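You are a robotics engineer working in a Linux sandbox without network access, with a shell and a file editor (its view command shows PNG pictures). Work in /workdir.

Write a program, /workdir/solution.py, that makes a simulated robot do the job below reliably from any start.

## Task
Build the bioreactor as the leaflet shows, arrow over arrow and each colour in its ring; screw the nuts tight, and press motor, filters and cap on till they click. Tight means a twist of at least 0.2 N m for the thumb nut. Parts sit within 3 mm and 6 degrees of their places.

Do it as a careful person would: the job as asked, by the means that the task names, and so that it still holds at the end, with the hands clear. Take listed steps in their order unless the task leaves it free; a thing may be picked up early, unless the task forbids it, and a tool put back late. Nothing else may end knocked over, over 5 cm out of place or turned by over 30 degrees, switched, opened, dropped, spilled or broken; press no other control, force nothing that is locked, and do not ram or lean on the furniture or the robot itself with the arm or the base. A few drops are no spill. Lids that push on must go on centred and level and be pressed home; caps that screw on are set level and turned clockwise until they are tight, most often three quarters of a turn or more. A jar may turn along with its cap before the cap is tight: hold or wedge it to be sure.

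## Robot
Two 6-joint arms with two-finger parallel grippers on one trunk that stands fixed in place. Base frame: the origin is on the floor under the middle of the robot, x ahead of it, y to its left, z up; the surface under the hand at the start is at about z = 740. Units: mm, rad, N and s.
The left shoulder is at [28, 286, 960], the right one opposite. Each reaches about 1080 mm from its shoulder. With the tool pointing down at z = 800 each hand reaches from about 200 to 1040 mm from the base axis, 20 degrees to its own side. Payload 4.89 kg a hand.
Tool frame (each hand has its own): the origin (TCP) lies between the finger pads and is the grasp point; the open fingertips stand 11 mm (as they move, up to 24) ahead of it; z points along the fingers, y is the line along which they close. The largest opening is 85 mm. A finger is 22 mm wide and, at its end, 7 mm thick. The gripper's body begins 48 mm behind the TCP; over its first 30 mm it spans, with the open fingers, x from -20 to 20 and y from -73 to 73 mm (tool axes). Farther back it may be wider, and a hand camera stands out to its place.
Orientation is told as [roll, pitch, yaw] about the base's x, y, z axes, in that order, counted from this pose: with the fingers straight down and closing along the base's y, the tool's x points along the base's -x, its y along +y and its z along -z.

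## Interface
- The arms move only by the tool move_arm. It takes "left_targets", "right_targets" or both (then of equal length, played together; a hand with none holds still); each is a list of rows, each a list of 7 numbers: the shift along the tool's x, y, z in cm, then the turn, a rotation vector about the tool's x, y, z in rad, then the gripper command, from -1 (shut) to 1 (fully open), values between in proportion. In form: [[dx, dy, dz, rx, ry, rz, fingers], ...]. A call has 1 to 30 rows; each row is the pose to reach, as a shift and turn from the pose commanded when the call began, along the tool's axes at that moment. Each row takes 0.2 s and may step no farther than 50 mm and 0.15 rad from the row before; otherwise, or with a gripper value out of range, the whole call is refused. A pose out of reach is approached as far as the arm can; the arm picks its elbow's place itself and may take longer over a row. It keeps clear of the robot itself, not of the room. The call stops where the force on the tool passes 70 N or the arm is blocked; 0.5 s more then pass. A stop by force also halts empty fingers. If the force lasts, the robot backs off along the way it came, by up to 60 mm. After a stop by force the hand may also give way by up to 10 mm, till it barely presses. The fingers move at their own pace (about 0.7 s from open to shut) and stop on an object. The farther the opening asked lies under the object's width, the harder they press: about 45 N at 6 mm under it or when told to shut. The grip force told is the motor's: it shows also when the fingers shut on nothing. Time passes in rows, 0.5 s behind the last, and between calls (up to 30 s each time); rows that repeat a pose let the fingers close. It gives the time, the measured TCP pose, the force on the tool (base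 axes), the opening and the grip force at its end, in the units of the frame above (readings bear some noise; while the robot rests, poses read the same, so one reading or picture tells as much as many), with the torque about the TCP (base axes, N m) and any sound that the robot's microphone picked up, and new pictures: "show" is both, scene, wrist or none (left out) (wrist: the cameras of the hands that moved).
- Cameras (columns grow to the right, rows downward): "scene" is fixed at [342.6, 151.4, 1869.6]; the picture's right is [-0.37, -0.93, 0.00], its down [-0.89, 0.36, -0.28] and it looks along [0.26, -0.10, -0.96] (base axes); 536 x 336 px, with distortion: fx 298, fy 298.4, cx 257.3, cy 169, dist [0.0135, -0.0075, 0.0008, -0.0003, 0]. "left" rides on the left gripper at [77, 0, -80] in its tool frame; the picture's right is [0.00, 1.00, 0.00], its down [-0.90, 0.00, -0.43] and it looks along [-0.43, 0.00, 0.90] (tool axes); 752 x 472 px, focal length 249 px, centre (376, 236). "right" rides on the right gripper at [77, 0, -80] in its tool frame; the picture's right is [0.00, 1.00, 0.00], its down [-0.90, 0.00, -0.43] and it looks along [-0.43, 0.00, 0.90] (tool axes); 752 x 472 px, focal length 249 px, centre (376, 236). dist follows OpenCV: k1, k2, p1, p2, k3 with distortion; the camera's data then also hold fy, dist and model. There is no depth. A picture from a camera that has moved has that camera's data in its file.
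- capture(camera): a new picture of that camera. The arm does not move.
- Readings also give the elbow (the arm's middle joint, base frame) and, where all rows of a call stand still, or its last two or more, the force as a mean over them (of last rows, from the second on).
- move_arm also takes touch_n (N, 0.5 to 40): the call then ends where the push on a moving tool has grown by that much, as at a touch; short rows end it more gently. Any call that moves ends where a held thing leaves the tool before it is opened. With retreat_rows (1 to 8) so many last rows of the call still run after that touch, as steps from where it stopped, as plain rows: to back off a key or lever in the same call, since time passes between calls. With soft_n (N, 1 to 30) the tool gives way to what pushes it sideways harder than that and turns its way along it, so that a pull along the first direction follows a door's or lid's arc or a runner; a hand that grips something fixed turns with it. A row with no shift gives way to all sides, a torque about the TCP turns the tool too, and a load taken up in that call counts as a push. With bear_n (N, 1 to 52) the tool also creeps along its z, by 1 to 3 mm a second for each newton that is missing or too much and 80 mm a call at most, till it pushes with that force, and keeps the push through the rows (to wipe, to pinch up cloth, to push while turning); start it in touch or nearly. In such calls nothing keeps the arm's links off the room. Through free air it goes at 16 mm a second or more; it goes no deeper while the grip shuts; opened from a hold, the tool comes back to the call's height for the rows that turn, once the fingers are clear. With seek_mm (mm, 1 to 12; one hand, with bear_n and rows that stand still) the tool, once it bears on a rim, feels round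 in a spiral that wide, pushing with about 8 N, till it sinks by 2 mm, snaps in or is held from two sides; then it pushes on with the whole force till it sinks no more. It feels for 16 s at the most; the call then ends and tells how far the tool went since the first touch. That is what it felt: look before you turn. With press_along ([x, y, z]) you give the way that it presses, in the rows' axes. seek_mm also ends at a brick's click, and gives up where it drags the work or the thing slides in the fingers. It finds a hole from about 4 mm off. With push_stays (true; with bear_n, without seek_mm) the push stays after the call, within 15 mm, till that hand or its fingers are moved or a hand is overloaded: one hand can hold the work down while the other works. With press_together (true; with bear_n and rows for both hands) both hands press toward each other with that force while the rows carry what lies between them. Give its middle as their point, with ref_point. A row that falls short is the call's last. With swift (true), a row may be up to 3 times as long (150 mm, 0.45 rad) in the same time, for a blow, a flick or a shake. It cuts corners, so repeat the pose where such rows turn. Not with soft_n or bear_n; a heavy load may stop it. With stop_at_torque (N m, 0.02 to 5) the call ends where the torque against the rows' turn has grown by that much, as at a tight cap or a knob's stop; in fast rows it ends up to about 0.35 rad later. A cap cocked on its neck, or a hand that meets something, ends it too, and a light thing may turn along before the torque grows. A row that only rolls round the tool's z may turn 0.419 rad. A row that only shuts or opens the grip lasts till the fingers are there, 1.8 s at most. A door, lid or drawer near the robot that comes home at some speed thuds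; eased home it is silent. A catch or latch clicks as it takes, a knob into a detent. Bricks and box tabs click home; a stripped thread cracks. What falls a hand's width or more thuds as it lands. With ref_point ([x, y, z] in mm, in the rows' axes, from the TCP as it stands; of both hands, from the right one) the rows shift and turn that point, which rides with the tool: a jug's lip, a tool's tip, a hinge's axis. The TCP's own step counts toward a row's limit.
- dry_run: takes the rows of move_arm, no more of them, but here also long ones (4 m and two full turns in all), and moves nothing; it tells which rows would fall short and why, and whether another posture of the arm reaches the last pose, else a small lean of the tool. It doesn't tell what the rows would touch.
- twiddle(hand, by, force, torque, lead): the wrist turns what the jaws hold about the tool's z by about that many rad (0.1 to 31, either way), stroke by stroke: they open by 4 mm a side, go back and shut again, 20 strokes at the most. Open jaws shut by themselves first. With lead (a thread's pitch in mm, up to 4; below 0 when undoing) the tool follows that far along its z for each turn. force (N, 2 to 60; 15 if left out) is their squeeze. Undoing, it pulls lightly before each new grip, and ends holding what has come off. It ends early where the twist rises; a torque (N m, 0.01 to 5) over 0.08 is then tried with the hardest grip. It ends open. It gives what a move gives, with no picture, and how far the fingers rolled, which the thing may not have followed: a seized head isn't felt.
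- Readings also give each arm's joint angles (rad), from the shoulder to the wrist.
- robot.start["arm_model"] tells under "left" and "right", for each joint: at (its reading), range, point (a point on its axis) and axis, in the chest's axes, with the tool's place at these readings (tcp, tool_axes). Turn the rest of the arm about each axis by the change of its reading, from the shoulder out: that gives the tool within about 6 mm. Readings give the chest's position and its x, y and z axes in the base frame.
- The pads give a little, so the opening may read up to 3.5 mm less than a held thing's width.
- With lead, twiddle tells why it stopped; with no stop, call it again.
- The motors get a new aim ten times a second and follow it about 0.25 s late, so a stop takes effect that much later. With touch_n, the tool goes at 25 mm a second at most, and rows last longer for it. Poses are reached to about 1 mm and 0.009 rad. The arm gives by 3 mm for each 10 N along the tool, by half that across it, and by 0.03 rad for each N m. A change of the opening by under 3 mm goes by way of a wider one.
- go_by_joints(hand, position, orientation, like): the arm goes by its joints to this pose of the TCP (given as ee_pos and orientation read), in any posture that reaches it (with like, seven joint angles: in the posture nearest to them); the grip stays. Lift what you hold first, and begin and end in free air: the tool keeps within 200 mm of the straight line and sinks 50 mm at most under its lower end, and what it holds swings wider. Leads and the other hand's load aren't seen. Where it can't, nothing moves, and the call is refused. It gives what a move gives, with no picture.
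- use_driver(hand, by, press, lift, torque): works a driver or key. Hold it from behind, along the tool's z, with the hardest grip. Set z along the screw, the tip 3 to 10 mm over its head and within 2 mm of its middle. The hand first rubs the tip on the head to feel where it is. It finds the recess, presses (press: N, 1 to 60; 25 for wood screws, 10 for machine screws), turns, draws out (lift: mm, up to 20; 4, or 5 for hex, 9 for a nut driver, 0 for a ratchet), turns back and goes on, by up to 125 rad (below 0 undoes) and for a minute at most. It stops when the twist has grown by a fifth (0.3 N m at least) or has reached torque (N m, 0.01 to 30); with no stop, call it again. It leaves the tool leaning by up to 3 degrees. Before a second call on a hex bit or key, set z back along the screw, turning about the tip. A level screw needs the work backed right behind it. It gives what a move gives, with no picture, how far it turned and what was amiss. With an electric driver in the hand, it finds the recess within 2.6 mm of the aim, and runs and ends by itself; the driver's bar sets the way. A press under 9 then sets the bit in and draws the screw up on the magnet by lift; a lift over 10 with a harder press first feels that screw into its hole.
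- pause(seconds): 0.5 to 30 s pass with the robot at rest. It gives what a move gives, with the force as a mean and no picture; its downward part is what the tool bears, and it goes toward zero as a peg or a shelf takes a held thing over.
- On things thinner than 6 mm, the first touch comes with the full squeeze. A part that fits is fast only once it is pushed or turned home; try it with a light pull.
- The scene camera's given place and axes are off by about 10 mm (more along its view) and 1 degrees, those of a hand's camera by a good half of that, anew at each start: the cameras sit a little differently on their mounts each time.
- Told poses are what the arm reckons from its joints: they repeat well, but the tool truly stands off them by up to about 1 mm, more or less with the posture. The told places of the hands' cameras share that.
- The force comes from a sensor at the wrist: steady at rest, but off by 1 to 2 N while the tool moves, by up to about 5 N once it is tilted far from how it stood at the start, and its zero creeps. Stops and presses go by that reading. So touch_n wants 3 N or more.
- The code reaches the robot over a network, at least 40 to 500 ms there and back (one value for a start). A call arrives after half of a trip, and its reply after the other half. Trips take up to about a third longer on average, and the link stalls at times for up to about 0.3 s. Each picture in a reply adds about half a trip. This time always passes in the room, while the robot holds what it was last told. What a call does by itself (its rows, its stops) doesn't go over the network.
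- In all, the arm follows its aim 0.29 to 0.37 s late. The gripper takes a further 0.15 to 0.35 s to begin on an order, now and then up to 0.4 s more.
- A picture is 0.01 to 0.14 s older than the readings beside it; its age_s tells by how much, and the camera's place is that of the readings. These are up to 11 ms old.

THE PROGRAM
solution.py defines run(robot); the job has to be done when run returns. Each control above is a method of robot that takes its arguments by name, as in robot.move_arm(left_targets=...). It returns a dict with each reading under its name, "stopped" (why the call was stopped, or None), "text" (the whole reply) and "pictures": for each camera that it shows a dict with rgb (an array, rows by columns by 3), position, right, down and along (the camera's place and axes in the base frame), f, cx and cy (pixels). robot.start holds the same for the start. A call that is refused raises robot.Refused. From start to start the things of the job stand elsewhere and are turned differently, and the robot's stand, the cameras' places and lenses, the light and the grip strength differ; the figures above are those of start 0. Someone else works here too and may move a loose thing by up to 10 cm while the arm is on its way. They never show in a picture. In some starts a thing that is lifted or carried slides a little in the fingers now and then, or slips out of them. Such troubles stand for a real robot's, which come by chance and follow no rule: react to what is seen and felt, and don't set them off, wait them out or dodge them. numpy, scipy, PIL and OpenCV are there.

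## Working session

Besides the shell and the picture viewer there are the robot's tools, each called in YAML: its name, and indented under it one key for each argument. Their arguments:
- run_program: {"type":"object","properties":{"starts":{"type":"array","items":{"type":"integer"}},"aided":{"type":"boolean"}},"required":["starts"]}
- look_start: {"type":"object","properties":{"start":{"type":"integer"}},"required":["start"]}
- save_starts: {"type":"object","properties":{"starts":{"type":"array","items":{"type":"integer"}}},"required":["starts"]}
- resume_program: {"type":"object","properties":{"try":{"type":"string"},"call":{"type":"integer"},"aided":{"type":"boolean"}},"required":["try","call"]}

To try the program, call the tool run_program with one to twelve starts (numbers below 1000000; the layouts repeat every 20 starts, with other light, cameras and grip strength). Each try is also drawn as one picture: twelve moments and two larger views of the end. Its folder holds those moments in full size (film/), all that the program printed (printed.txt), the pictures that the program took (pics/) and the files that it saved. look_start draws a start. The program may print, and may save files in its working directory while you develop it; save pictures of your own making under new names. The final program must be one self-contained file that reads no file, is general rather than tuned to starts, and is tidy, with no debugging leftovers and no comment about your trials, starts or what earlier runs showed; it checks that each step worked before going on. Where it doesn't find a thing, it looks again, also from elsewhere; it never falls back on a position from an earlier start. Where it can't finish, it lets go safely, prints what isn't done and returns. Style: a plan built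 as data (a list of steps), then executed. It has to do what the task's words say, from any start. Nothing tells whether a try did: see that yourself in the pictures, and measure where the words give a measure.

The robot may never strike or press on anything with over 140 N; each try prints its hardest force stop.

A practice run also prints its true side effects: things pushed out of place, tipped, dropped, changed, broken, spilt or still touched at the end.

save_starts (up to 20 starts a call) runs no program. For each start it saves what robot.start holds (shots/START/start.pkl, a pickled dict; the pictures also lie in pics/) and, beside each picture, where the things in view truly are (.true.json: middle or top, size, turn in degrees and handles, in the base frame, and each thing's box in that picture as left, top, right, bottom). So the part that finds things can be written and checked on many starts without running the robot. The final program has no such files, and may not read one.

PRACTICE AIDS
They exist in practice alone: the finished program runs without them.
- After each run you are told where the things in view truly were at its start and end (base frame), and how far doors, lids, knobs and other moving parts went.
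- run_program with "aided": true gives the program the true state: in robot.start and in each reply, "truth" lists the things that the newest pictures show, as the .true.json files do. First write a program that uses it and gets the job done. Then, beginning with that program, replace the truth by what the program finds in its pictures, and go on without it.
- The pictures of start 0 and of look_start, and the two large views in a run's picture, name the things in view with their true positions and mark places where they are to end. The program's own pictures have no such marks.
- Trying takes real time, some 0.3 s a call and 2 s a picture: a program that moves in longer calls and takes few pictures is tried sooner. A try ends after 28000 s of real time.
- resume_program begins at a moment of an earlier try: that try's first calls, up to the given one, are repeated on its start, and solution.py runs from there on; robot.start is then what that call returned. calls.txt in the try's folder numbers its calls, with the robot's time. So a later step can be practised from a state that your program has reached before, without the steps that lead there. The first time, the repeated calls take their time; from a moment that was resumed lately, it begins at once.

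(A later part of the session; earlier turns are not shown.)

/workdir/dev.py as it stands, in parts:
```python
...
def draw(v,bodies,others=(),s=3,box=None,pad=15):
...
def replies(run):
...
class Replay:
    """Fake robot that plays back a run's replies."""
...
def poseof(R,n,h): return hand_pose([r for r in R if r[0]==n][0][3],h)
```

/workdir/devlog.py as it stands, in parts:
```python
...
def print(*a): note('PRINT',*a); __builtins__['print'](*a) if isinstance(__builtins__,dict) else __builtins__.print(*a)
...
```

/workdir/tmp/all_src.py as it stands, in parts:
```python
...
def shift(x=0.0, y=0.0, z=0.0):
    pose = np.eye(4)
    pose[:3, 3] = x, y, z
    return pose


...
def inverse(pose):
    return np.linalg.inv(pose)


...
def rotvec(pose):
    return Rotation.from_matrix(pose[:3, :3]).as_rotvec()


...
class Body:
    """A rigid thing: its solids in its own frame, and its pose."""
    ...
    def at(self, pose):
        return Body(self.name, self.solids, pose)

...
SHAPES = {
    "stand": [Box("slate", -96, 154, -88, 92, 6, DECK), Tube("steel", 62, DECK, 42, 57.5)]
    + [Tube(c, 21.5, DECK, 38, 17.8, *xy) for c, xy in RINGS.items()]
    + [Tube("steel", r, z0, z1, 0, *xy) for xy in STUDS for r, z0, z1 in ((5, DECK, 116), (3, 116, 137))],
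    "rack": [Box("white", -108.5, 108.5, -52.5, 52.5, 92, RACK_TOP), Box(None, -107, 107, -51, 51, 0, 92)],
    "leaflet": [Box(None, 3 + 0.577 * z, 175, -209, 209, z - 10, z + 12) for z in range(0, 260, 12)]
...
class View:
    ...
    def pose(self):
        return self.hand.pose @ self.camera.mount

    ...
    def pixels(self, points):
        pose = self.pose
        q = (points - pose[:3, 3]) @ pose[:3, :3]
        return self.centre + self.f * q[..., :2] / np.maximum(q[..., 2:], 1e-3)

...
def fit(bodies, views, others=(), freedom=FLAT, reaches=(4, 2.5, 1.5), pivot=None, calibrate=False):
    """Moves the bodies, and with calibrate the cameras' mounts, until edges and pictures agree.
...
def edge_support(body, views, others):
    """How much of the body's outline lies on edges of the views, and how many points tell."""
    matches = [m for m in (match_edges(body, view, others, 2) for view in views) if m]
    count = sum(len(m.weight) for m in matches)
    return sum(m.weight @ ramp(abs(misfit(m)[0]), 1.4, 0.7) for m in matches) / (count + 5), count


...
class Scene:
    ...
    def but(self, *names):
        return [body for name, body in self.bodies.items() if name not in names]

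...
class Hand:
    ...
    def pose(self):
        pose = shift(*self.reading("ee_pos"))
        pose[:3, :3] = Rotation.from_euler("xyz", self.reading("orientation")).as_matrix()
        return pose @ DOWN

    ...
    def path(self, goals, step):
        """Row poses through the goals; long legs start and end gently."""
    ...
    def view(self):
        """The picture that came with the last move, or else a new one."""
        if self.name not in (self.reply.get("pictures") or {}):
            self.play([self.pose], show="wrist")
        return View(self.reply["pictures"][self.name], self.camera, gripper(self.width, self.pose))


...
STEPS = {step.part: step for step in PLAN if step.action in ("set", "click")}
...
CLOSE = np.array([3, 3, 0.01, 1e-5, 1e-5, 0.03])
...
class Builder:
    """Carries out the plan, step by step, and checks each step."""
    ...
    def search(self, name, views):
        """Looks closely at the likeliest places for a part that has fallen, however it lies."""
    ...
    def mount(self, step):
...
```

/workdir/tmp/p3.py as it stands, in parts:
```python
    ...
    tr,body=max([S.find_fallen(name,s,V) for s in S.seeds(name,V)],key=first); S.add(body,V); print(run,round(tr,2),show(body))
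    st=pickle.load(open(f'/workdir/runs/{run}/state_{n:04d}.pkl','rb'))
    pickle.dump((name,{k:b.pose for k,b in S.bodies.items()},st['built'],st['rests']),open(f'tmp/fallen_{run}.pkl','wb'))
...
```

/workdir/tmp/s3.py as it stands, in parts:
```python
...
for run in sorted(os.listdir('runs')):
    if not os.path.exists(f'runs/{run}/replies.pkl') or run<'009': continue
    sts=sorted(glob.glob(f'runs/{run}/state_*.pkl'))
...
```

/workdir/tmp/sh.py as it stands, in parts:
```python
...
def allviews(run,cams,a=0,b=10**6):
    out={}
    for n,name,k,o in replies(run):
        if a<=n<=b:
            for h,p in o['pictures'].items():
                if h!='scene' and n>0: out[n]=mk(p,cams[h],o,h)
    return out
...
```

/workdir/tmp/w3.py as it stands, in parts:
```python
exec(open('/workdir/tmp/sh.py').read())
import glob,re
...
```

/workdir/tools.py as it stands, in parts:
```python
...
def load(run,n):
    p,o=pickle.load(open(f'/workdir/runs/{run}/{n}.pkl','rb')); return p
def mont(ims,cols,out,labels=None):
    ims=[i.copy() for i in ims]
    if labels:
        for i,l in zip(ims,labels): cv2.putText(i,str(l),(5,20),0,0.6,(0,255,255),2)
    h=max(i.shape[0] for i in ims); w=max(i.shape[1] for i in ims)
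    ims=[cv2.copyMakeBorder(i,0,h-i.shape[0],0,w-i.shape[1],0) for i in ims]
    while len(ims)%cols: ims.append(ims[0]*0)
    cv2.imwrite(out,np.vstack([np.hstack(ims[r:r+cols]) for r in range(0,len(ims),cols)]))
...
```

```bash
cd /workdir && for r in runs/01[67]_*; do echo == $r; python3 - $r <<'E'
import sys,re
L=open(sys.argv[1]+'/calls.log').read().split('\n')
on=False
for l in L:
    if '>> step ' in l: on='head plate' in l
    if on and ('lowered' in l or 'bear_n' in l or 'in hand' in l or (l.startswith('#') and 'STOP' in l) or 'PRINT' in l):
        m=re.search(r'p=\S+ o=\S+ F=\S+ T=\S+',l)
        print('   ',(l.split()[0]+(' wiggle ' if 'bear_n' in l else ' ')+m.group(0)) if m else l.strip()[:150])
E
done 2>&1 | grep -v "not where" | cut -c1-130 | head -120
```

```text
== runs/016_start12
    >>   in hand | 0.52 [ 0.2 -0.1  0.2] [ 0.  1. -1.] | 0.60 [-0.3 -0.   1.6] [-1. -1.  1.] | 0.50 [-0.4 -0.   1.6] [-1. -8.  1.]
    >>   in hand | 0.67 [-0.1  0.   0. ] [-0. -1. -0.] | 0.61 [-0.1  0.   0.1] [-0. -1. -0.] | 0.51 [-0.2  0.   0.1] [-0. -6.  0.]
    #107 p=[610.7,-54.6,894.4] o=[-0.002,0.002,-0.262] F=[0.3,-1.5,-2.4] T=[0.2,0.08,0.01]
    >>   lowered [ 0.67 -0.15 -0.39] [-0.001  0.002  0.001]
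== runs/016_start13
    >> PRINT head plate: the head plate was dropped for practice
    >>   in hand | 0.49 [-0.  -0.1  0.1] [-0. -1. -1.] | 0.55 [-0.3 -0.   1.5] [-2.  0. -5.] | 0.46 [-0.2 -0.   1.5] [-3.  4. -4.]
    >>   in hand | 0.62 [-0. -0.  0.] [0. 1. 0.] | 0.56 [-0. -0.  0.] [0. 1. 0.] | 0.46 [ 0.  -0.   0.1] [0. 4. 1.]
    #125 p=[760.3,-104.3,894.7] o=[-0.002,-0.005,0.255] F=[0.4,0.2,-1.9] T=[-0.11,0.06,0.08]
    >>   lowered [-0.24  0.28 -0.29] [ 0.001 -0.002 -0.002]
== runs/016_start3
    >>   in hand | 0.52 [ 0.  -0.   0.1] [ 0. -0. -4.] | 0.61 [-0.4  0.   1.7] [-3.  0. -4.] | 0.51 [-0.4  0.   1.7] [-3.  0. -5.]
    >>   in hand | 0.67 [-0.1  0.   0.1] [-0.  0. -1.] | 0.61 [-0.1  0.   0.1] [-1.  0. -1.] | 0.51 [-0.1  0.   0.1] [-1.  1. -1.]
    #95 p=[828.5,13.1,894.2] o=[-0.003,0.002,-0.157] F=[-0.2,0.1,-1.8] T=[0.02,-0.01,-0.02]
    >>   lowered [ 0.2  -0.14 -0.75] [ 0.    -0.003 -0.002]
== runs/016_start4
    >>   in hand | 0.24 [0.1 0.  0.1] [-0.  0. 10.] | 0.56 [-0.1 -0.   5.8] [ 0.  1. -4.] | 0.48 [-0.1 -0.   5.7] [-0.  8. -4.]
    >>   in hand | 0.64 [-0.  0.  0.] [-0.  1.  0.] | 0.58 [-0.   0.   0.1] [-1.  1. -0.] | 0.48 [0. 0. 0.] [-0.  4.  0.]
    #103 p=[757.8,4.8,916.3] o=[0.002,0.0,-0.403] F=[-1.6,0.3,-3.9] T=[0.05,0.03,-0.08]
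    >>   lowered [-0.5   0.5  16.98] [ 0.001 -0.003 -0.001]
    #104 wiggle p=[758.5,4.6,901.3] o=[0.0,0.0,-0.4] F=[-0.2,-0.1,-2.7] T=[0.06,-0.02,-0.01]
    #105 p=[758.2,4.9,899.4] o=[-0.003,0.001,-0.402] F=[-0.6,0.0,-2.4] T=[-0.05,-0.05,-0.07]
    >>   lowered [-0.1   0.6   0.08] [-0.003  0.     0.   ]
== runs/017_start28
    >>   in hand | 0.38 [-0.2 -0.1 -0. ] [ 0.  0. -3.] | 0.44 [-0.4 -0.1  1.9] [ 4.  0. -0.] | 0.34 [-0.5 -0.1  2.2] [-0. -1. -2.]
    >>   in hand | 0.56 [-0.3  0.   0.1] [-0.  0.  0.] | 0.51 [-0.3  0.1  0.3] [-4.  0. -0.] | 0.41 [-0.3  0.1  0.3] [-4.  2. -0.]
    #106 p=[760.1,44.4,911.3] o=[0.003,0.009,-1.302] F=[0.4,0.8,-3.6] T=[-0.03,0.19,-0.07]
    >>   lowered [-0.27  0.24 16.34] [ 0.006  0.002 -0.001]
    #107 wiggle p=[760.0,44.9,899.1] o=[0.002,0.003,-1.302] F=[0.8,0.1,-3.6] T=[0.0,0.12,-0.01]
    #108 p=[760.2,44.4,898.0] o=[-0.002,0.007,-1.305] F=[0.0,0.4,-3.7] T=[0.02,0.07,0.01]
    >>   lowered [-0.17  0.24  3.04] [ 0.003  0.006 -0.004]
    >>   in hand | 0.56 [-0.1 -0.   0.2] [ 0.  0. -3.] | 0.50 [-0.1 -0.   0.4] [-2.  0. -2.] | 0.41 [-0.1 -0.   0.4] [-2.  2. -2.]
    >>   in hand | 0.56 [-0.   0.   0.1] [-0.  1.  1.] | 0.50 [-0.1  0.   0.3] [-2.  0.  1.] | 0.40 [-0.   0.   0.2] [-1.  3.  1.]
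    #113 p=[760.3,45.3,911.2] o=[-0.002,0.004,-1.302] F=[0.1,1.7,-4.2] T=[0.02,0.04,-0.05]
    >>   lowered [-0.1   1.16 15.98] [0.001 0.006 0.001]
    #114 wiggle p=[760.4,44.9,898.1] o=[0.002,0.004,-1.3] F=[-0.3,0.3,-3.5] T=[0.06,0.02,-0.05]
    #115 p=[759.9,44.1,894.2] o=[0.007,0.002,-1.302] F=[0.5,0.5,-1.8] T=[0.03,0.08,-0.05]
    >>   lowered [-0.5  -0.04 -1.02] [ 0.001 -0.003  0.001]
== runs/017_start31
    >>   in hand | 0.59 [-0.1 -0.1  0.2] [ 0. -0. -1.] | 0.57 [-0.3 -0.   1. ] [-2. -0.  1.] | 0.48 [-0.4 -0.   1.1] [-1. -4.  1.]
    >>   in hand | 0.64 [-0.   0.   0.2] [-0.  0.  1.] | 0.59 [-0.3  0.1  0.8] [-3. -0.  2.] | 0.50 [-0.3  0.1  0.9] [-2. -3.  2.]
    #86 p=[674.5,45.4,912.7] o=[-0.003,-0.006,-1.315] F=[0.2,0.8,-4.1] T=[-0.03,0.13,-0.02]
    >>   lowered [-0.6   0.61 18.4 ] [-0.002  0.003 -0.   ]
    #87 wiggle p=[674.4,45.3,904.0] o=[-0.003,-0.004,-1.316] F=[-1.6,3.5,-4.2] T=[0.07,0.18,-0.08]
    #88 p=[674.1,45.6,902.4] o=[-0.003,-0.002,-1.316] F=[-1.8,2.0,-6.1] T=[0.21,0.19,-0.05]
    >>   lowered [-1.    0.81  8.1 ] [ 0.001  0.004 -0.001]
    >>   in hand | 0.62 [-0.   0.1  0.2] [ 0. -0.  5.] | 0.57 [-0.1  0.1  0.7] [-3.  1.  4.] | 0.47 [-0.1  0.1  0.7] [-3.  1.  4.]
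    >>   in hand | 0.65 [-0.   0.   0.2] [-0.  0.  0.] | 0.59 [-0.1  0.   0.4] [-3.  1. -0.] | 0.49 [-0.1  0.   0.4] [-4.  3. -0.]
    #93 p=[674.3,45.3,911.5] o=[-0.002,-0.003,-1.314] F=[0.4,1.3,-5.9] T=[-0.01,0.14,-0.06]
    >>   lowered [-0.54  0.61 16.84] [ 0.001  0.002 -0.004]
    #94 wiggle p=[673.6,45.4,894.6] o=[0.0,-0.009,-1.311] F=[-1.5,3.3,-0.9] T=[0.07,0.14,0.03]
    #95 p=[674.0,45.4,894.6] o=[0.0,-0.007,-1.311] F=[-1.3,2.3,-3.6] T=[0.21,0.03,0.0]
    >>   lowered [-0.84  0.71 -0.06] [-0.003 -0.001 -0.001]
== runs/017_start34
    >>   in hand | 0.36 [0.  0.  0.1] [-0. -0.  5.] | 0.47 [-0.4 -0.1  2.1] [ 1. -0.  5.] | 0.37 [-0.4 -0.1  2. ] [ 1. -2.  6.]
    >>   in hand | 0.54 [-0.1  0.   0. ] [-0.  0. -1.] | 0.48 [-0.1  0.   0. ] [-0.  0. -1.] | 0.38 [-0.1  0.   0. ] [-0.  2. -1.]
    #96 p=[712.8,4.7,911.8] o=[0.007,0.004,-1.887] F=[-0.6,1.0,-2.9] T=[-0.01,0.13,-0.05]
    >>   lowered [-0.62  0.7  16.73] [ 0.    -0.006  0.   ]
    #97 wiggle p=[712.6,4.5,906.1] o=[0.0,0.005,-1.894] F=[-1.0,2.2,-3.1] T=[0.05,0.13,-0.2]
    #98 p=[712.5,4.5,901.6] o=[0.002,0.005,-1.894] F=[-3.3,3.6,-4.9] T=[0.11,0.08,-0.26]
    >>   lowered [-0.92  0.5   6.53] [ 0.003 -0.002 -0.007]
    >>   in hand | 0.48 [-0.1 -0.1 -0.1] [ 0. -1. -2.] | 0.42 [-0.1 -0.1 -0.2] [ 2. -1. -1.] | 0.41 [-0.5 -0.1  0.1] [  0. -26.   
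    >>   in hand | 0.47 [-0.  0. -0.] [ 0. -1. -1.] | 0.41 [-0.  0. -0.] [ 1. -1. -1.] | 0.40 [-0.4  0.   0.2] [  1. -26.   5.]
    #103 p=[713.0,4.6,911.2] o=[0.002,0.002,-1.887] F=[0.1,0.7,-3.5] T=[-0.03,0.09,-0.02]
    >>   lowered [-0.9   0.44 16.23] [-0.002  0.    -0.002]
    #104 wiggle p=[713.3,4.5,902.3] o=[-0.007,0.002,-1.894] F=[-2.4,2.1,-2.7] T=[0.06,0.14,0.01]
    #105 p=[713.0,4.7,900.9] o=[-0.003,0.007,-1.889] F=[-3.5,2.0,-3.8] T=[0.04,0.05,-0.29]
    >>   lowered [-0.9   0.54  5.93] [ 0.004  0.003 -0.004]
    >>   in hand | 0.41 [-0.  -0.1  0. ] [ 0. -1.  5.] | 0.39 [-0.1 -0.1  0.5] [ 3. -0.  6.] | 0.37 [-0.6 -0.1  0.2] [  2. -36.  1
    >>   in hand | 0.44 [-0. -0.  0.] [ 0. -1.  0.] | 0.40 [-0.1 -0.   0.4] [ 1. -0.  1.] | 0.39 [-0.6  0.   0.2] [  2. -36.   5.]
    #110 p=[714.4,3.8,911.9] o=[-0.003,0.011,-1.871] F=[0.5,0.1,-3.3] T=[0.0,0.16,0.0]
    >>   lowered [-0.37  0.26 16.92] [0.007 0.003 0.003]
    #111 wiggle p=[713.9,4.6,911.3] o=[-0.001,0.01,-1.88] F=[-2.5,2.8,-1.7] T=[0.04,0.22,-0.2]
    #112 p=[714.2,4.6,911.2] o=[-0.005,0.005,-1.88] F=[-1.8,3.0,-2.5] T=[0.06,0.26,-0.2]
    >>   lowered [-0.57  1.06 16.22] [ 0.002  0.006 -0.006]
    >> PRINT head plate: the head plate does not go in
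    >>   in hand | 0.40 [0.  0.1 0. ] [ 0. -0. -6.] | 0.33 [-0.1  0.   0.4] [ 6. -0. -4.] | 0.41 [-0.8 -0.   0.2] [ 10. -56.   2.]
    #119 p=[756.5,351.4,775.7] o=[0.007,0.056,1.304] F=[-0.4,1.7,0.3] T=[-0.31,0.03,-0.04]
    >>   lowered [ 0.36  0.48 -2.52] [ 0.004 -0.006 -0.006]
    >>   in hand | 0.37 [0.  0.  0.1] [-0. -0.  6.] | 0.48 [-0.4 -0.1  2. ] [ 0. -0.  6.] | 0.38 [-0.4 -0.1  2. ] [ 0. -0.  6.]
    >>   in hand | 0.56 [-0.1 -0.   0. ] [-0.  1. -1.] | 0.51 [-0.1 -0.   0.1] [-1.  1. -2.] | 0.40 [-0.1 -0.   0.1] [-1.  2. -2.]
    #230 p=[712.1,4.6,894.5] o=[-0.002,-0.002,-1.895] F=[0.9,1.1,-2.4] T=[-0.11,0.07,-0.01]
    >>   lowered [-0.27  0.1  -1.27] [0.001 0.002 0.   ]
== runs/017_start35
    >>   in hand | 0.60 [-0.1 -0.   0.1] [-0. -0.  1.] | 0.57 [-0.2 -0.1  0.9] [ 4.  1. -0.] | 0.47 [-0.2 -0.1  0.9] [5. 4. 0.]
    >>   in hand | 0.61 [-0.  -0.   0.1] [-0.  0. -1.] | 0.58 [-0.2 -0.1  0.8] [ 4.  1. -1.] | 0.48 [-0.1 -0.1  0.8] [ 5.  4. -1.]
    #102 p=[595.5,50.7,911.1] o=[0.0,0.005,-0.754] F=[0.2,1.1,-4.3] T=[0.03,0.09,-0.04]
    >>   lowered [-0.19  0.83 17.76] [ 0.004  0.003 -0.003]
    #103 wiggle p=[595.4,50.8,899.8] o=[-0.009,0.007,-0.748] F=[-0.2,3.9,0.0] T=[-0.06,0.16,-0.09]
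    #104 p=[595.4,50.2,896.6] o=[0.009,0.003,-0.751] F=[-0.6,2.9,-4.3] T=[0.12,0.05,0.01]
    >>   lowered [-0.29  0.33  3.26] [ 0.009 -0.004 -0.   ]
    >>   in hand | 0.61 [-0. -0.  0.] [-0. -1.  3.] | 0.57 [-0.1 -0.   0.7] [1. 1. 2.] | 0.49 [ 0.1 -0.1  0.7] [ 6. 15.  4.]
    >>   in hand | 0.61 [-0.  0.  0.] [-0. -0. -0.] | 0.57 [-0.1  0.   0.5] [ 0.  1. -1.] | 0.47 [ 0.2 -0.1  0.7] [ 8. 16.  1.]
    #109 p=[595.8,50.7,911.2] o=[-0.004,0.003,-0.75] F=[-0.4,1.0,-4.9] T=[0.01,-0.04,-0.01]
    >>   lowered [ 0.01  0.57 17.8 ] [-0.001  0.004 -0.001]
    #110 wiggle p=[595.7,50.3,894.4] o=[-0.002,0.0,-0.747] F=[-1.8,0.6,-2.0] T=[-0.09,-0.09,-0.07]
    #111 p=[595.7,50.4,894.3] o=[-0.002,0.0,-0.745] F=[-0.2,0.4,-2.0] T=[-0.13,-0.04,-0.04]
    >>   lowered [-0.09  0.27  0.9 ] [-0.002  0.     0.004]
== runs/017_start36
    >>   in hand | 0.47 [-0.  -0.   0.1] [-0. -0.  1.] | 0.54 [-0.3 -0.   1.4] [ 0.  0. -1.] | 0.44 [-0.3 -0.   1.4] [ 0.  2. -1.]
    >>   in hand | 0.60 [-0.1 -0.   0. ] [-0.  1.  0.] | 0.54 [-0.1 -0.   0.1] [-1.  1.  0.] | 0.44 [-0.  -0.   0.1] [-1.  3.  0.]
    #81 p=[818.9,-22.9,894.1] o=[0.0,-0.004,0.33] F=[-0.3,-0.4,-1.7] T=[0.06,-0.07,0.01]
    >>   lowered [-0.05 -0.22 -0.24] [-0.001  0.002  0.002]
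== runs/017_start37
    >>   in hand | 0.66 [ 0.  -0.1  0.4] [0. 1. 1.] | 0.63 [-0.1 -0.   0.8] [-2. -0.  0.] | 0.52 [-0.2 -0.   0.8] [-2. -1.  0.]
    >>   in hand | 0.68 [-0.1  0.   0.2] [-0.  0.  0.] | 0.63 [-0.2  0.   0.4] [-2. -1.  0.] | 0.53 [-0.2  0.   0.4] [-2. -2.  0.]
    #82 p=[800.5,-26.6,894.3] o=[0.002,0.007,-0.427] F=[0.1,0.0,-2.1] T=[-0.05,0.03,0.0]
    >>   lowered [0.05 0.09 0.61] [ 0.002 -0.     0.001]
== runs/017_start38
    >>   in hand | 0.58 [-0.1 -0.   0.1] [ 1. -0.  1.] | 0.54 [-0.3  0.1  0.9] [-3.  0. -0.] | 0.44 [-0.3  0.1  0.9] [-3.  2. -0.]
    >>   in hand | 0.58 [-0.1  0.   0.1] [ 0.  0. -0.] | 0.53 [-0.2  0.1  0.9] [-4.  0. -0.] | 0.43 [-0.1  0.1  0.8] [-5.  3. -0.]
    #81 p=[669.6,24.0,912.1] o=[0.0,0.005,-1.325] F=[0.4,1.0,-4.6] T=[0.1,0.06,-0.05]
    >>   lowered [-0.22 -0.02 17.86] [ 0.002  0.001 -0.003]
    #82 wiggle p=[669.4,24.4,894.9] o=[-0.001,0.003,-1.325] F=[-0.8,1.8,-3.5] T=[-0.01,0.07,-0.08]
    #83 p=[669.4,24.4,894.8] o=[-0.001,0.003,-1.325] F=[-0.2,0.5,-3.4] T=[0.04,0.04,-0.07]
    >>   lowered [-0.42  0.38  0.56] [-0.001  0.002 -0.003]
== runs/017_start39
    >>   in hand | 0.56 [-0.1  0.   0.2] [1. 0. 1.] | 0.54 [-0.2  0.1  0.8] [-1. -0.  0.] | 0.44 [-0.2  0.1  0.9] [-2. -1. -0.]
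    >>   in hand | 0.57 [-0.1 -0.   0.2] [ 1.  0. -0.] | 0.52 [-0.2  0.1  0.6] [-2. -0. -1.] | 0.42 [-0.2  0.1  0.7] [-3. -1. -1.]
```

```bash
cd /workdir && cat > tmp/rp.py <<'E'
"""replay helpers: a Builder at a saved state with the run's replies"""
exec(open('/workdir/tmp/sh.py').read())
import glob,re
_R={}
class Stop(Exception): pass
def builder(run,n):
    if run not in _R: _R.clear(); _R[run]=replies(run)
    R=_R[run]
    rb=Replay.__new__(Replay); rb.R=R; rb.start=R[0][3]; rb.i=n
    B=Builder(rb)
    st=pickle.load(open(f'/workdir/runs/{run}/state_{n:04d}.pkl','rb'))
    B.scene.bodies={k:Body(k,SHAPES[k],np.array(p)) for k,p in st['poses'].items()}; B.built=list(st['built']); B.scene.spread=st['spread']
    for h in B.hands:
        h.camera.mount,h.camera.grey,h.opening=st['cams'][h.name]; h.reply={**R[n][3],'pictures':{}}
    return B,rb
def states(run,part):
    return [int(x) for x in re.findall(rf'STATE (\d+) {part} cpu',open(f'/workdir/runs/{run}/calls.log').read())]
def note(*a): pass
E
cat > tmp/w4.py <<'E'
exec(open('/workdir/tmp/rp.py').read())
def seat_call(run,n):
    L=open(f'/workdir/runs/{run}/calls.log').read().split('\n'); i=next(k for k,l in enumerate(L) if f'STATE {n} ' in l); last=None
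    for l in L[i+1:]:
        if l.startswith('#'): last=int(l.split()[0][1:])
        if 'lowered' in l and abs(float(l.split(']')[0].split()[-1]))<1.6: return last
        if 'STATE' in l or 'PRINT' in l: return None
res={}
for run in sorted(glob.glob('runs/01[3-7]_*')):
    run=run[5:]
    if not os.path.exists(f'runs/{run}/replies.pkl'): continue
    for n in states(run,'head plate'):
        k=seat_call(run,n)
        if not k: continue
        try: B,rb=builder(run,n)
        except Exception as e: continue
        step=STEPS['head plate']; rec=[]
        prior=B.scene['stand'].pose.copy()
        aim=Builder.aim
        def aim2(hand,step,seat):
            t=aim(B,hand,step,seat); rec.append((hand.view(),hand,seat,hand.load.pose.copy(),t))
            if len(rec)==2: raise Stop
            return t
        B.aim=aim2
        try: B.mount(step)
        except Stop: pass
        except Exception as e: print(run,n,repr(e)); continue
        v,hand,seat,held,t=rec[1]
        T=poseof(rb.R,k,hand.name)
        def err(st): 
            d=inverse(T)@st@seat@inverse(held); return np.r_[d[:2,3],72*rotvec(d)[2]]
        out={'prior':err(prior),'now':err(B.scene['stand'].pose)}
        for nm,fr in (('frozen',[3,3,.01,1e-5,1e-5,1e-5]),('frozen z',[3,3,3,1e-5,1e-5,1e-5]),('z',[3,3,3,1e-5,1e-5,0.03])):
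            b=B.scene['stand'].at(prior)
            for r in rec: fit([b],[r[0]],B.scene.but('stand'),np.array(fr),(5,3,2,1.5))
            out[nm]=err(b.pose)
        print(run,n,hand.name,*[f'{a} {e.round(1)}' for a,e in out.items()])
        for a,e in out.items(): res.setdefault(a,[]).append(e)
for a,e in res.items(): print(a,np.mean(e,0),np.std(e,0))
E
python3 tmp/w4.py
```

```text
016_start12 97 left prior [ 1.2 -0.4 -0.1] now [ 0.7 -0.   0.1] frozen [ 0.9 -0.3 -0.1] frozen z [ 0.6 -1.6 -0.1] z [ 0.3 -1.7  0. ]
016_start13 116 left prior [ 0.3 -0.9 -0.2] now [-0.2 -0.3 -0.1] frozen [-0.1 -0.3 -0.2] frozen z [-0.1 -0.8 -0.2] z [ 0.1 -0.9 -0.3]
016_start3 86 left prior [ 0.5 -0.2 -0.3] now [ 0.2  0.1 -0.2] frozen [ 0.3 -0.1 -0.3] frozen z [ 0.1 -1.3 -0.3] z [-0.  -1.3 -0.2]
016_start4 94 left prior [ 1.4 -0.2  0.4] now [-0.3 -0.5  0. ] frozen [-0.2 -1.   0.4] frozen z [ 0.1 -0.6  0.4] z [-0.1 -0.1  0. ]
017_start28 97 left prior [ 1.7 -0.3 -0.3] now [-0.1  0.5 -0.1] frozen [ 0.   0.7 -0.3] frozen z [ 0.1  0.6 -0.3] z [-0.   0.3 -0. ]
017_start31 77 left prior [0.9 0.5 0.5] now [-0.9  0.9  0.3] frozen [-1.   0.6  0.5] frozen z [-0.5 -0.   0.5] z [-0.3  0.6  0.1]
017_start34 220 left prior [ 0.9 -0.5  0.2] now [-0.   0.3  0. ] frozen [0.  0.  0.2] frozen z [0.3 0.1 0.2] z [ 0.9 -2.2  1.4]
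017_start35 92 left prior [1.5 0.3 0.7] now [-0.4 -0.4  0.4] frozen [-0.3 -0.7  0.7] frozen z [-0.6 -0.7  0.7] z [-0.7 -0.4  0.4]
017_start36 71 left prior [ 0.3 -0.1  0. ] now [-0.1  0.2  0.2] frozen [-0.1  0.4  0. ] frozen z [ 0.2 -0.4  0. ] z [ 0.3 -0.4 -0. ]
017_start37 72 left prior [ 0.4 -0.7  0.2] now [ 0.  -0.1  0.1] frozen [ 0.1 -0.   0.2] frozen z [ 0.1 -0.2  0.2] z [ 0.  -0.3  0.1]
017_start38 71 left prior [ 0.2  0.2 -0.1] now [-0.5  0.3 -0.2] frozen [-0.4  0.2 -0.1] frozen z [-0.2 -0.2 -0.1] z [-0.3 -0.1 -0.2]
017_start39 70 left prior [ 0.1 -0.3  0.6] now [-0.1  0.5  0.3] frozen [ 0.4 -0.   0.6] frozen z [0.6 0.4 0.6] z [0.4 0.6 0.5]
prior [ 0.78 -0.22  0.13] [0.51 0.4  0.32]
now [-0.13  0.12  0.06] [0.36 0.4  0.18]
frozen [-0.03 -0.05  0.13] [0.44 0.47 0.32]
frozen z [ 0.05 -0.4   0.13] [0.35 0.62 0.32]
z [ 0.06 -0.49  0.13] [0.39 0.85 0.44]
```

```bash
cd /workdir && grep -h -B1 "not where it was\|not in its place" runs/01[0-7]*/calls.log | grep refit | cut -c1-60 | sort | uniq | head -40; echo; python3 - <<'E'
import glob,re,collections
d=collections.defaultdict(list)
for f in glob.glob('/workdir/runs/01[67]*/calls.log'):
    L=open(f).read().split('\n')
    for a,b in zip(L,L[1:]):
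        m=re.search(r'refit (.*?) (\d\.\d+) ',a)
        if m and 'PRINT' not in b: d[m.group(1)].append(float(m.group(2)))
for k,v in d.items(): print(k,len(v),sorted(v)[:5],sorted(v)[len(v)//2])
E
cat > tmp/w5.py <<'E'
exec(open('/workdir/tmp/rp.py').read())
res={}
for run in sorted(glob.glob('runs/017_*')):
    run=run[5:]
    for part in STEPS:
        for n in states(run,part)[:1]:
            B,rb=builder(run,n); S=B.scene
            if part not in S.bodies: continue
            vs=[(h,o) for k,_,_,o in rb.R[n+1:n+5] for h in B.hands if h.name in o['pictures']][:2]
            for j,(h,o) in enumerate(vs):
                v=mk(o['pictures'][h.name],h.camera,o,h.name); m=h.camera.mount.copy(); row=[]
                for d in (-0.75,0,0.75,1.5,2.25):
                    h.camera.mount=shift(z=-d)@m
                    b=S[part].at(S[part].pose); fit([b],[v],S.but(part),CLOSE,(5,3,2,1.5)); row.append(edge_support(b,[v],S.but(part))[0])
                h.camera.mount=m
                res.setdefault((part,j),[]).append(row)
for k,r in res.items(): print(k,np.mean(r,0))
E
python3 tmp/w5.py
```

```text
   >>   refit air filter 0.0 163 [-0.09  0.06 -0.  ] -0.8727
   >>   refit air filter 0.24 [2.38 1.56 0.  ] -0.0
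   >>   refit air filter 0.27 [2.56 2.11 0.  ] 0.0
   >>   refit cap 0.0 [-0.25  0.2  -1.06] -4.5599
   >>   refit cap 0.2 [-0.53 -0.45 -0.  ] 0.5236
   >>   refit cap 0.21 [-0.81 -0.37 -0.  ] 0.5236
   >>   refit cap 0.22 [-0.83 -0.54 -0.  ] 0.5236
   >>   refit cap 0.22 [-1.13 -0.53 -0.  ] 0.5236
   >>   refit cap 0.23 [-0.85 -0.17 -0.  ] 0.5236
   >>   refit cap 0.23 [-0.88 -0.56 -0.  ] 0.5236
   >>   refit gasket 0.03 [-0.14 -0.65  0.  ] -0.1745
   >>   refit head plate 0.0 [-0.01  0.   -0.  ] 0.0
   >>   refit head plate 0.13 [ 0.14 -0.44  0.  ] 0.0067
   >>   refit head plate 0.33 891 [-0.08  0.15 -0.  ] 0.0025
   >>   refit head plate 0.34 882 [ 0.3  -0.21 -0.  ] 0.0029
   >>   refit head plate 0.34 886 [ 0.08 -0.33 -0.  ] 0.0011
   >>   refit head plate 0.34 895 [ 0.3  -0.02 -0.  ] 0.0026
   >>   refit head plate 0.35 889 [-0.03  0.08 -0.  ] -0.002
   >>   refit nut 1 0.02 [-0.13 -2.17 -0.  ] -0.0
   >>   refit nut 1 0.02 [-0.63 -0.9  -0.01] 0.8727
   >>   refit nut 3 0.01 [-0.02 -0.4  -0.  ] 0.8727
   >>   refit sparger 0.0 [ 0.06 -0.    0.39] -3.1412
   >>   refit sparger 0.0 [-0.03  0.05 -0.06] -3.1305
   >>   refit sparger 0.0 [-0.07  0.84 -2.49] -3.1388
   >>   refit sparger 0.0 [0.05 0.04 0.26] -3.1448
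   >>   refit vessel 0.04 263 [-0.92 -0.13  0.  ] 0.1745
   >>   refit vessel 0.07 [ 0.08  0.06 -0.  ] 0.3491

yellow bottle 40 [0.54, 0.57, 0.58, 0.58, 0.59] 0.76
stand 228 [0.38, 0.39, 0.4, 0.4, 0.41] 0.64
green bottle 36 [0.58, 0.6, 0.61, 0.63, 0.64] 0.71
blue bottle 36 [0.5, 0.61, 0.62, 0.63, 0.64] 0.77
vessel 74 [0.0, 0.0, 0.0, 0.0, 0.0] 0.63
gasket 38 [0.37, 0.38, 0.53, 0.55, 0.55] 0.71
head plate 554 [0.35, 0.35, 0.36, 0.42, 0.42] 0.73
nut 1 39 [0.44, 0.52, 0.54, 0.59, 0.59] 0.79
nut 2 38 [0.44, 0.47, 0.54, 0.56, 0.56] 0.8
nut 3 36 [0.41, 0.48, 0.51, 0.61, 0.63] 0.79
stirrer 59 [0.44, 0.49, 0.55, 0.55, 0.56] 0.68
temperature probe 35 [0.69, 0.73, 0.75, 0.75, 0.76] 0.81
oxygen probe 33 [0.65, 0.68, 0.68, 0.69, 0.69] 0.8
acidity probe 33 [0.64, 0.65, 0.67, 0.7, 0.71] 0.8
sampling pipe 56 [0.0, 0.0, 0.0, 0.0, 0.0] 0.69
sparger 56 [0.0, 0.0, 0.0, 0.0, 0.0] 0.68
condenser 55 [0.0, 0.43, 0.44, 0.5, 0.51] 0.72
motor 24 [0.46, 0.61, 0.62, 0.65, 0.66] 0.79
cap 26 [0.47, 0.64, 0.65, 0.67, 0.67] 0.76
air filter 22 [0.57, 0.59, 0.6, 0.63, 0.64] 0.71
exhaust filter 24 [0.59, 0.64, 0.64, 0.66, 0.67] 0.7
('yellow bottle', 0) [0.71 0.7  0.7  0.7  0.68]
('yellow bottle', 1) [0.68 0.68 0.68 0.63 0.59]
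('green bottle', 0) [0.69 0.69 0.7  0.69 0.67]
('green bottle', 1) [0.64 0.67 0.67 0.64 0.6 ]
('blue bottle', 0) [0.73 0.73 0.73 0.72 0.7 ]
('blue bottle', 1) [0.66 0.69 0.68 0.63 0.57]
('vessel', 0) [0.58 0.57 0.61 0.64 0.65]
('vessel', 1) [0.51 0.55 0.55 0.57 0.5 ]
('gasket', 0) [0.63 0.69 0.69 0.62 0.51]
('gasket', 1) [0.46 0.58 0.58 0.48 0.36]
('head plate', 0) [0.53 0.59 0.64 0.65 0.62]
('head plate', 1) [0.42 0.49 0.57 0.58 0.51]
('nut 1', 0) [0.78 0.78 0.78 0.78 0.76]
('nut 1', 1) [0.61 0.61 0.6  0.58 0.56]
('nut 2', 0) [0.74 0.75 0.75 0.74 0.73]
('nut 2', 1) [0.61 0.62 0.61 0.57 0.49]
('nut 3', 0) [0.8  0.81 0.81 0.8  0.8 ]
('nut 3', 1) [0.6  0.61 0.6  0.57 0.52]
('stirrer', 0) [0.64 0.64 0.64 0.64 0.63]
('stirrer', 1) [0.63 0.64 0.63 0.59 0.56]
('temperature probe', 0) [0.82 0.83 0.83 0.83 0.83]
('temperature probe', 1) [0.74 0.76 0.76 0.66 0.56]
('oxygen probe', 0) [0.79 0.79 0.79 0.79 0.79]
('oxygen probe', 1) [0.85 0.86 0.85 0.78 0.67]
('acidity probe', 0) [0.83 0.83 0.83 0.83 0.83]
('acidity probe', 1) [0.8  0.8  0.79 0.72 0.59]
('sampling pipe', 0) [0.74 0.75 0.76 0.76 0.77]
('sampling pipe', 1) [0.71 0.72 0.72 0.72 0.62]
('sparger', 0) [0.72 0.72 0.73 0.73 0.73]
('sparger', 1) [0.69 0.69 0.69 0.67 0.62]
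('condenser', 0) [0.76 0.76 0.76 0.76 0.76]
('condenser', 1) [0.81 0.82 0.82 0.81 0.79]
('motor', 0) [0.7  0.69 0.68 0.67 0.65]
('motor', 1) [0.7  0.7  0.65 0.56 0.49]
('cap', 0) [0.78 0.77 0.77 0.77 0.77]
('cap', 1) [0.71 0.71 0.7  0.7  0.67]
('air filter', 0) [0.68 0.66 0.59 0.56 0.54]
('air filter', 1) [0.62 0.6  0.56 0.52 0.49]
('exhaust filter', 0) [0.81 0.75 0.71 0.68 0.65]
('exhaust filter', 1) [0.71 0.68 0.64 0.61 0.58]
```

```bash
cd /workdir && grep -h "refit \(vessel\|sampling pipe\|sparger\|condenser\|stirrer\) 0\.[0-3]" runs/017*/calls.log | cut -c1-80 | sort | uniq -c | head -20; cat > tmp/w6.py <<'E'
exec(open('/workdir/tmp/rp.py').read())
run='017_start35'; n=states(run,'cap')[0]; B,rb=builder(run,n); ims=[]
la=Builder.look_at_load
def la2(hand,grip,view):
    b0=hand.load.at(hand.pose@hand.load.pose); la(B,hand,grip,view); b1=hand.load.at(hand.pose@hand.load.pose)
    uv=view.pixels(b0.middle).astype(int); box=(uv[0]-50,uv[1]-50,uv[0]+50,uv[1]+50)
    ims.extend([draw(view,[b],[],s=4.5,box=box) for b in (b0.at(shift(z=900)),b0,b1)])
    if len(ims)==6: raise Stop
B.look_at_load=la2
try: B.mount(STEPS['cap'])
except Stop: pass
TL.mont(ims,3,'tmp/a.png')
E
python3 tmp/w6.py; python3 - <<'E'
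import glob,re,collections
for f in sorted(glob.glob('/workdir/runs/01[67]*/calls.log')):
    part=None
    for l in open(f):
        m=re.search(r'>> (?:step|relay) (.*?) (left|right)',l)
        if m: part=m.group(1)
        if 'in hand' in l:
            s=[float(x.split()[0]) for x in l.split('|')[1:]]
            k=s.index(max(s))
            if k and part!='head plate' or s[0]<0.35: print(f[14:26],part,k,re.sub(' +',' ',l.strip())[11:150])
E
```

```text
      1    >>   refit condenser 0.0 0 [0. 0. 0.] 0.0
      2    >>   refit sampling pipe 0.0 0 [0. 0. 0.] 0.0
      6    >>   refit sparger 0.0 0 [0. 0. 0.] 0.0
      1    >>   refit sparger 0.37 38 [-0.15  0.45 -0.  ] -0.0
      1    >>   refit sparger 0.38 29 [-0.09  0.1  -0.  ] -0.0
      8    >>   refit vessel 0.0 0 [0. 0. 0.] 0.0
      1    >>   refit vessel 0.04 263 [-0.92 -0.13  0.  ] 0.1745
016_start12/ green bottle 1 | 0.61 [-0.1 -0.1 -0. ] [ 0. -0. -0.] | 0.66 [ 0. -0.2 -1. ] [ 3. 0. -0.] | 0.56 [ 0.1 -0.2 -1. ] [4. 2. 0.]
016_start12/ gasket 1 | 0.51 [0.3 0.2 0.1] [ 1. -0. -0.] | 0.54 [0.3 0.4 0.8] [-14. -0. -0.] | 0.44 [0.2 0.5 1. ] [-19. -1. -0.]
016_start12/ nut 2 1 | 0.69 [-0.1 -0.1 -0.1] [-0. 0. -0.] | 0.76 [-0. -0. -0.6] [ 2. 0. -0.] | 0.66 [-0.2 -0.2 -0.2] [ 9. 10. 0.]
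016_start12/ acidity probe 1 | 0.49 [-0. -0.3 -0. ] [ 1. -0. -0.] | 0.75 [-0. -1.6 -0.1] [15. 0. -0.] | 0.66 [-0. -1.6 -0. ] [16. 0. 1.]
016_start13/ vessel 1 | 0.65 [-0.1 -0. -0. ] [ 1. -0. 0.] | 0.69 [-0.2 -0.6 0.2] [10. -1. 0.] | 0.57 [-0.4 -0.6 0.1] [ 9. -4. 1.]
016_start13/ acidity probe 1 | 0.66 [-0.1 -0.4 -0. ] [ 1. -0. -0.] | 0.77 [-0.1 -1.4 -0.4] [12. -0. -0.] | 0.67 [-0.4 -1.4 -0.4] [13. -3. -0.]
016_start13/ cap 1 | 0.28 [ 0. -0.1 0. ] [ 0. 0. -0.] | 0.54 [ 0.2 -0. 1.5] [ 1. -0. -0.] | 0.44 [ 0.2 -0. 1.5] [ 2. -1. -0.]
016_start13/ exhaust filter 1 | 0.69 [0.1 0.2 0.1] [-0. 0. 0.] | 0.71 [0. 0.1 1. ] [-1. 0. 0.] | 0.61 [0.4 0.2 0.9] [-4. 14. -0.]
016_start3/c vessel 1 | 0.57 [-0. 0.8 0.2] [-3. -0. 0.] | 0.65 [-0.1 0.5 1.2] [ 1. -1. 0.] | 0.55 [-0.3 0.5 1.2] [ 0. -3. 1.]
016_start3/c temperature probe 1 | 0.64 [-0. 0.1 -0. ] [-0. 0. 0.] | 0.69 [-0.2 0.2 -0.7] [-3. -0. 0.] | 0.61 [-1.6 0.2 -0.7] [ -2. -14. 0.]
016_start3/c sampling pipe 1 | 0.67 [-0. 0.3 -0. ] [-1. -0. 0.] | 0.76 [-0.5 0.6 -0.5] [-7. -0. 2.] | 0.67 [-1.6 0.7 -0.5] [ -9. -15. 2.]
016_start3/c cap 2 | 0.46 [0. 0. 0.] [-0. -0. 0.] | 0.40 [0. 0. 0.] [-0. -0. 0.] | 0.51 [ 3.4 0. -1.7] [ 0. 195. 1.]
016_start3/c cap 0 | 0.00 [ 0. 0. -0.] [-0. -0. -0.] | -0.06 [ 0. 0. -0.] [-0. -0. -0.] | -0.16 [ 0. 0. -0.] [-0. -0. -0.]
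016_start3/c air filter 1 | 0.46 [0.1 0. 0. ] [-0. 0. 0.] | 0.63 [ 0.5 -0. 1. ] [-0. 0. 0.] | 0.61 [-1.7 0. 1.9] [ -1. -82. -0.]
016_start4/c yellow bottle 1 | 0.35 [0. 0.1 0. ] [-0. 0. 0.] | 0.60 [0.7 0.1 2.5] [-1. 0. 0.] | 0.52 [0.9 0.1 2.7] [-1. 7. 0.]
016_start4/c vessel 1 | 0.45 [ 0.1 -0.5 0. ] [1. 0. 0.] | 0.57 [ 0.1 -1. 1.6] [5. 1. 0.] | 0.51 [ 0.6 -0.5 1.9] [0. 7. 2.]
016_start4/c head plate 1 | 0.24 [0.1 0. 0.1] [-0. 0. 10.] | 0.56 [-0.1 -0. 5.8] [ 0. 1. -4.] | 0.48 [-0.1 -0. 5.7] [-0. 8. -4.]
016_start4/c nut 2 1 | 0.11 [-0. -0. -0.] [-0. 0. 0.] | 0.54 [-0. -0. -1.8] [-0. 0. 0.] | 0.50 [-0.1 -0. -1.6] [ 1. 16. -1.]
017_start28/ vessel 1 | 0.35 [-0. 0.4 0.1] [-2. 0. -0.] | 0.41 [-0.1 0.9 0.2] [-9. -0. 0.] | 0.29 [0.8 0.4 0.4] [-5. 9. -2.]
017_start28/ temperature probe 1 | 0.61 [-0. -0.3 -0. ] [ 1. -0. 0.] | 0.64 [ 0. -0.5 -0.9] [4. 0. 0.] | 0.56 [ 1.4 -0.4 -0.8] [ 3. 14. -0.]
017_start28/ oxygen probe 1 | 0.43 [0. 0.2 0. ] [-0. -0. 0.] | 0.54 [0. 0.5 1.2] [-6. 0. 0.] | 0.50 [1.4 0.9 1.3] [-10. 14. 0.]
017_start31/ gasket 0 | 0.33 [-0. 0.2 0.1] [-1. 0. -0.] | 0.32 [-0.1 0.3 -0.1] [-10. -0. -0.] | 0.24 [-0.5 0.2 0.8] [-12. -52. -0.]
017_start31/ gasket 0 | 0.34 [-0. 0.1 0. ] [-0. -0. -0.] | 0.32 [-0.1 0.2 -0.3] [-9. -0. -0.] | 0.25 [-0.2 0.1 -0. ] [-13. -17. -0.]
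017_start31/ nut 3 1 | 0.30 [-0.1 -0. -0. ] [ 0. -0. -0.] | 0.36 [-0. 0. -0.7] [-0. 0. 0.] | 0.35 [ 0.2 0.1 -0.7] [-1. 36. 1.]
017_start31/ exhaust filter 2 | 0.59 [-0.1 0. -0. ] [-0. -0. 0.] | 0.65 [ 0. -0.1 -1.1] [ 1. -0. -0.] | 0.67 [-1.2 -0.1 -0.6] [ 2. -49. -0.]
017_start34/ gasket 1 | 0.48 [-0.1 -0.3 0.1] [ 0. -0. -0.] | 0.51 [-0.1 -0.2 0.6] [-9. -0. -0.] | 0.42 [-0.2 -0.1 0.6] [-11. -2. -0.]
017_start34/ oxygen probe 1 | 0.70 [-0. 0.4 -0. ] [-1. 0. -0.] | 0.75 [-0. 1.2 0. ] [-11. 0. -0.] | 0.67 [0.7 1.3 0. ] [-13. 7. -1.]
017_start34/ sampling pipe 1 | 0.59 [-0. -0.2 -0. ] [ 1. 0. -0.] | 0.61 [ 0. -0.8 -0.4] [ 8. 0. -0.] | 0.52 [ 0.4 -0.8 -0.4] [ 8. 5. -0.]
017_start34/ cap 1 | 0.34 [-0. 0.1 -0. ] [-0. -0. 0.] | 0.35 [-0.1 0.2 -0.6] [-2. -0. 0.] | 0.25 [-0.4 0.1 -0.5] [ -3. -21. 0.]
017_start35/ vessel 1 | 0.63 [0. 0.5 0. ] [-1. -1. 0.] | 0.64 [-0. 0.4 1. ] [-1. -0. 0.] | 0.54 [-0.2 0.4 0.9] [-2. -3. 1.]
017_start35/ cap 2 | 0.36 [0. 0. 0.] [-0. 0. 0.] | 0.32 [0. 0. 0.4] [-0. -0. 0.] | 0.37 [ 2.9 -0. -1.4] [ 1. 163. -1.]
017_start35/ cap 2 | 0.47 [0. 0.1 0. ] [-0. 0. 0.] | 0.36 [0.1 0.1 0.5] [-1. 0. 0.] | 0.48 [-3.1 0.3 1.9] [ -8. -191. 2.]
017_start35/ air filter 2 | 0.38 [-0. -0.1 -0. ] [ 0. -0. -0.] | 0.40 [ 0. -0.1 -0.3] [ 1. -0. -0.] | 0.41 [ 3.1 -0.1 0.8] [ 1. 125. -0.]
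017_start36/ vessel 1 | 0.49 [-0.1 0. -0. ] [ 0. -0. 0.] | 0.51 [-0.2 -0.1 -0.3] [ 2. -1. 0.] | 0.38 [-0.6 0. -0.5] [ 0. -6. 2.]
017_start36/ acidity probe 1 | 0.77 [-0.1 -0.4 -0. ] [ 2. -0. 0.] | 0.81 [-0. -0.8 -0.7] [ 8. -0. -0.] | 0.71 [-0.1 -0.9 -0.6] [ 9. -0. 0.]
017_start37/ vessel 1 | 0.56 [ 0.2 0.2 -0.1] [ 1. 1. -0.] | 0.60 [ 0.3 -0.2 0.3] [ 6. 1. -0.] | 0.47 [ 0.7 -0.4 0.6] [ 8. 7. -2.]
017_start37/ gasket 1 | 0.42 [ 0. 0.4 -0.2] [-2. -1. 0.] | 0.63 [0.2 0.1 2.7] [-12. -1. -0.] | 0.53 [0.1 0.2 2.8] [-14. -6. -0.]
017_start37/ oxygen probe 1 | 0.67 [ 0.1 -0.1 0. ] [0. 0. 0.] | 0.68 [-0. -0.2 0.8] [ 1. -0. 0.] | 0.57 [ 0. -0.2 0.8] [1. 0. 0.]
017_start37/ acidity probe 1 | 0.44 [-0. -0.3 -0. ] [ 1. 0. -0.] | 0.79 [-0.1 -1.8 -0.7] [16. -0. -0.] | 0.69 [-0.7 -1.9 -0.4] [18. -7. -0.]
017_start37/ sparger 1 | 0.60 [ 0. -0.2 0. ] [ 1. 0. -0.] | 0.72 [ 0. -0.4 2.3] [ 3. 0. -0.] | 0.62 [-0.1 -0.4 2.7] [ 4. -1. -0.]
017_start38/ vessel 2 | 0.37 [-0. 0. 0.1] [-1. -0. 0.] | 0.38 [-0.1 -0.1 -0.7] [ 1. -1. 0.] | 0.39 [-1. -0.1 -0.4] [ -0. -12. 3.]
017_start38/ gasket 1 | 0.47 [-0.1 -1. 0.4] [ 3. 0. -0.] | 0.60 [-0.4 -0.8 3.3] [26. -0. -0.] | 0.56 [-0.8 -0.7 3.7] [23. -5. -2.]
017_start38/ sparger 1 | 0.57 [-0. -0.2 -0. ] [ 0. -0. -0.] | 0.72 [ 0. -0.3 4.9] [ 3. -0. -0.] | 0.63 [ 2.1 -0.4 5.2] [ 4. 26. 0.]
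017_start38/ air filter 2 | 0.41 [-0. -0. -0.] [ 0. -0. 0.] | 0.37 [ 0. -0. -0.2] [ 0. -0. 0.] | 0.46 [ 3.5 -0.1 0.8] [ 3. 146. -0.]
```

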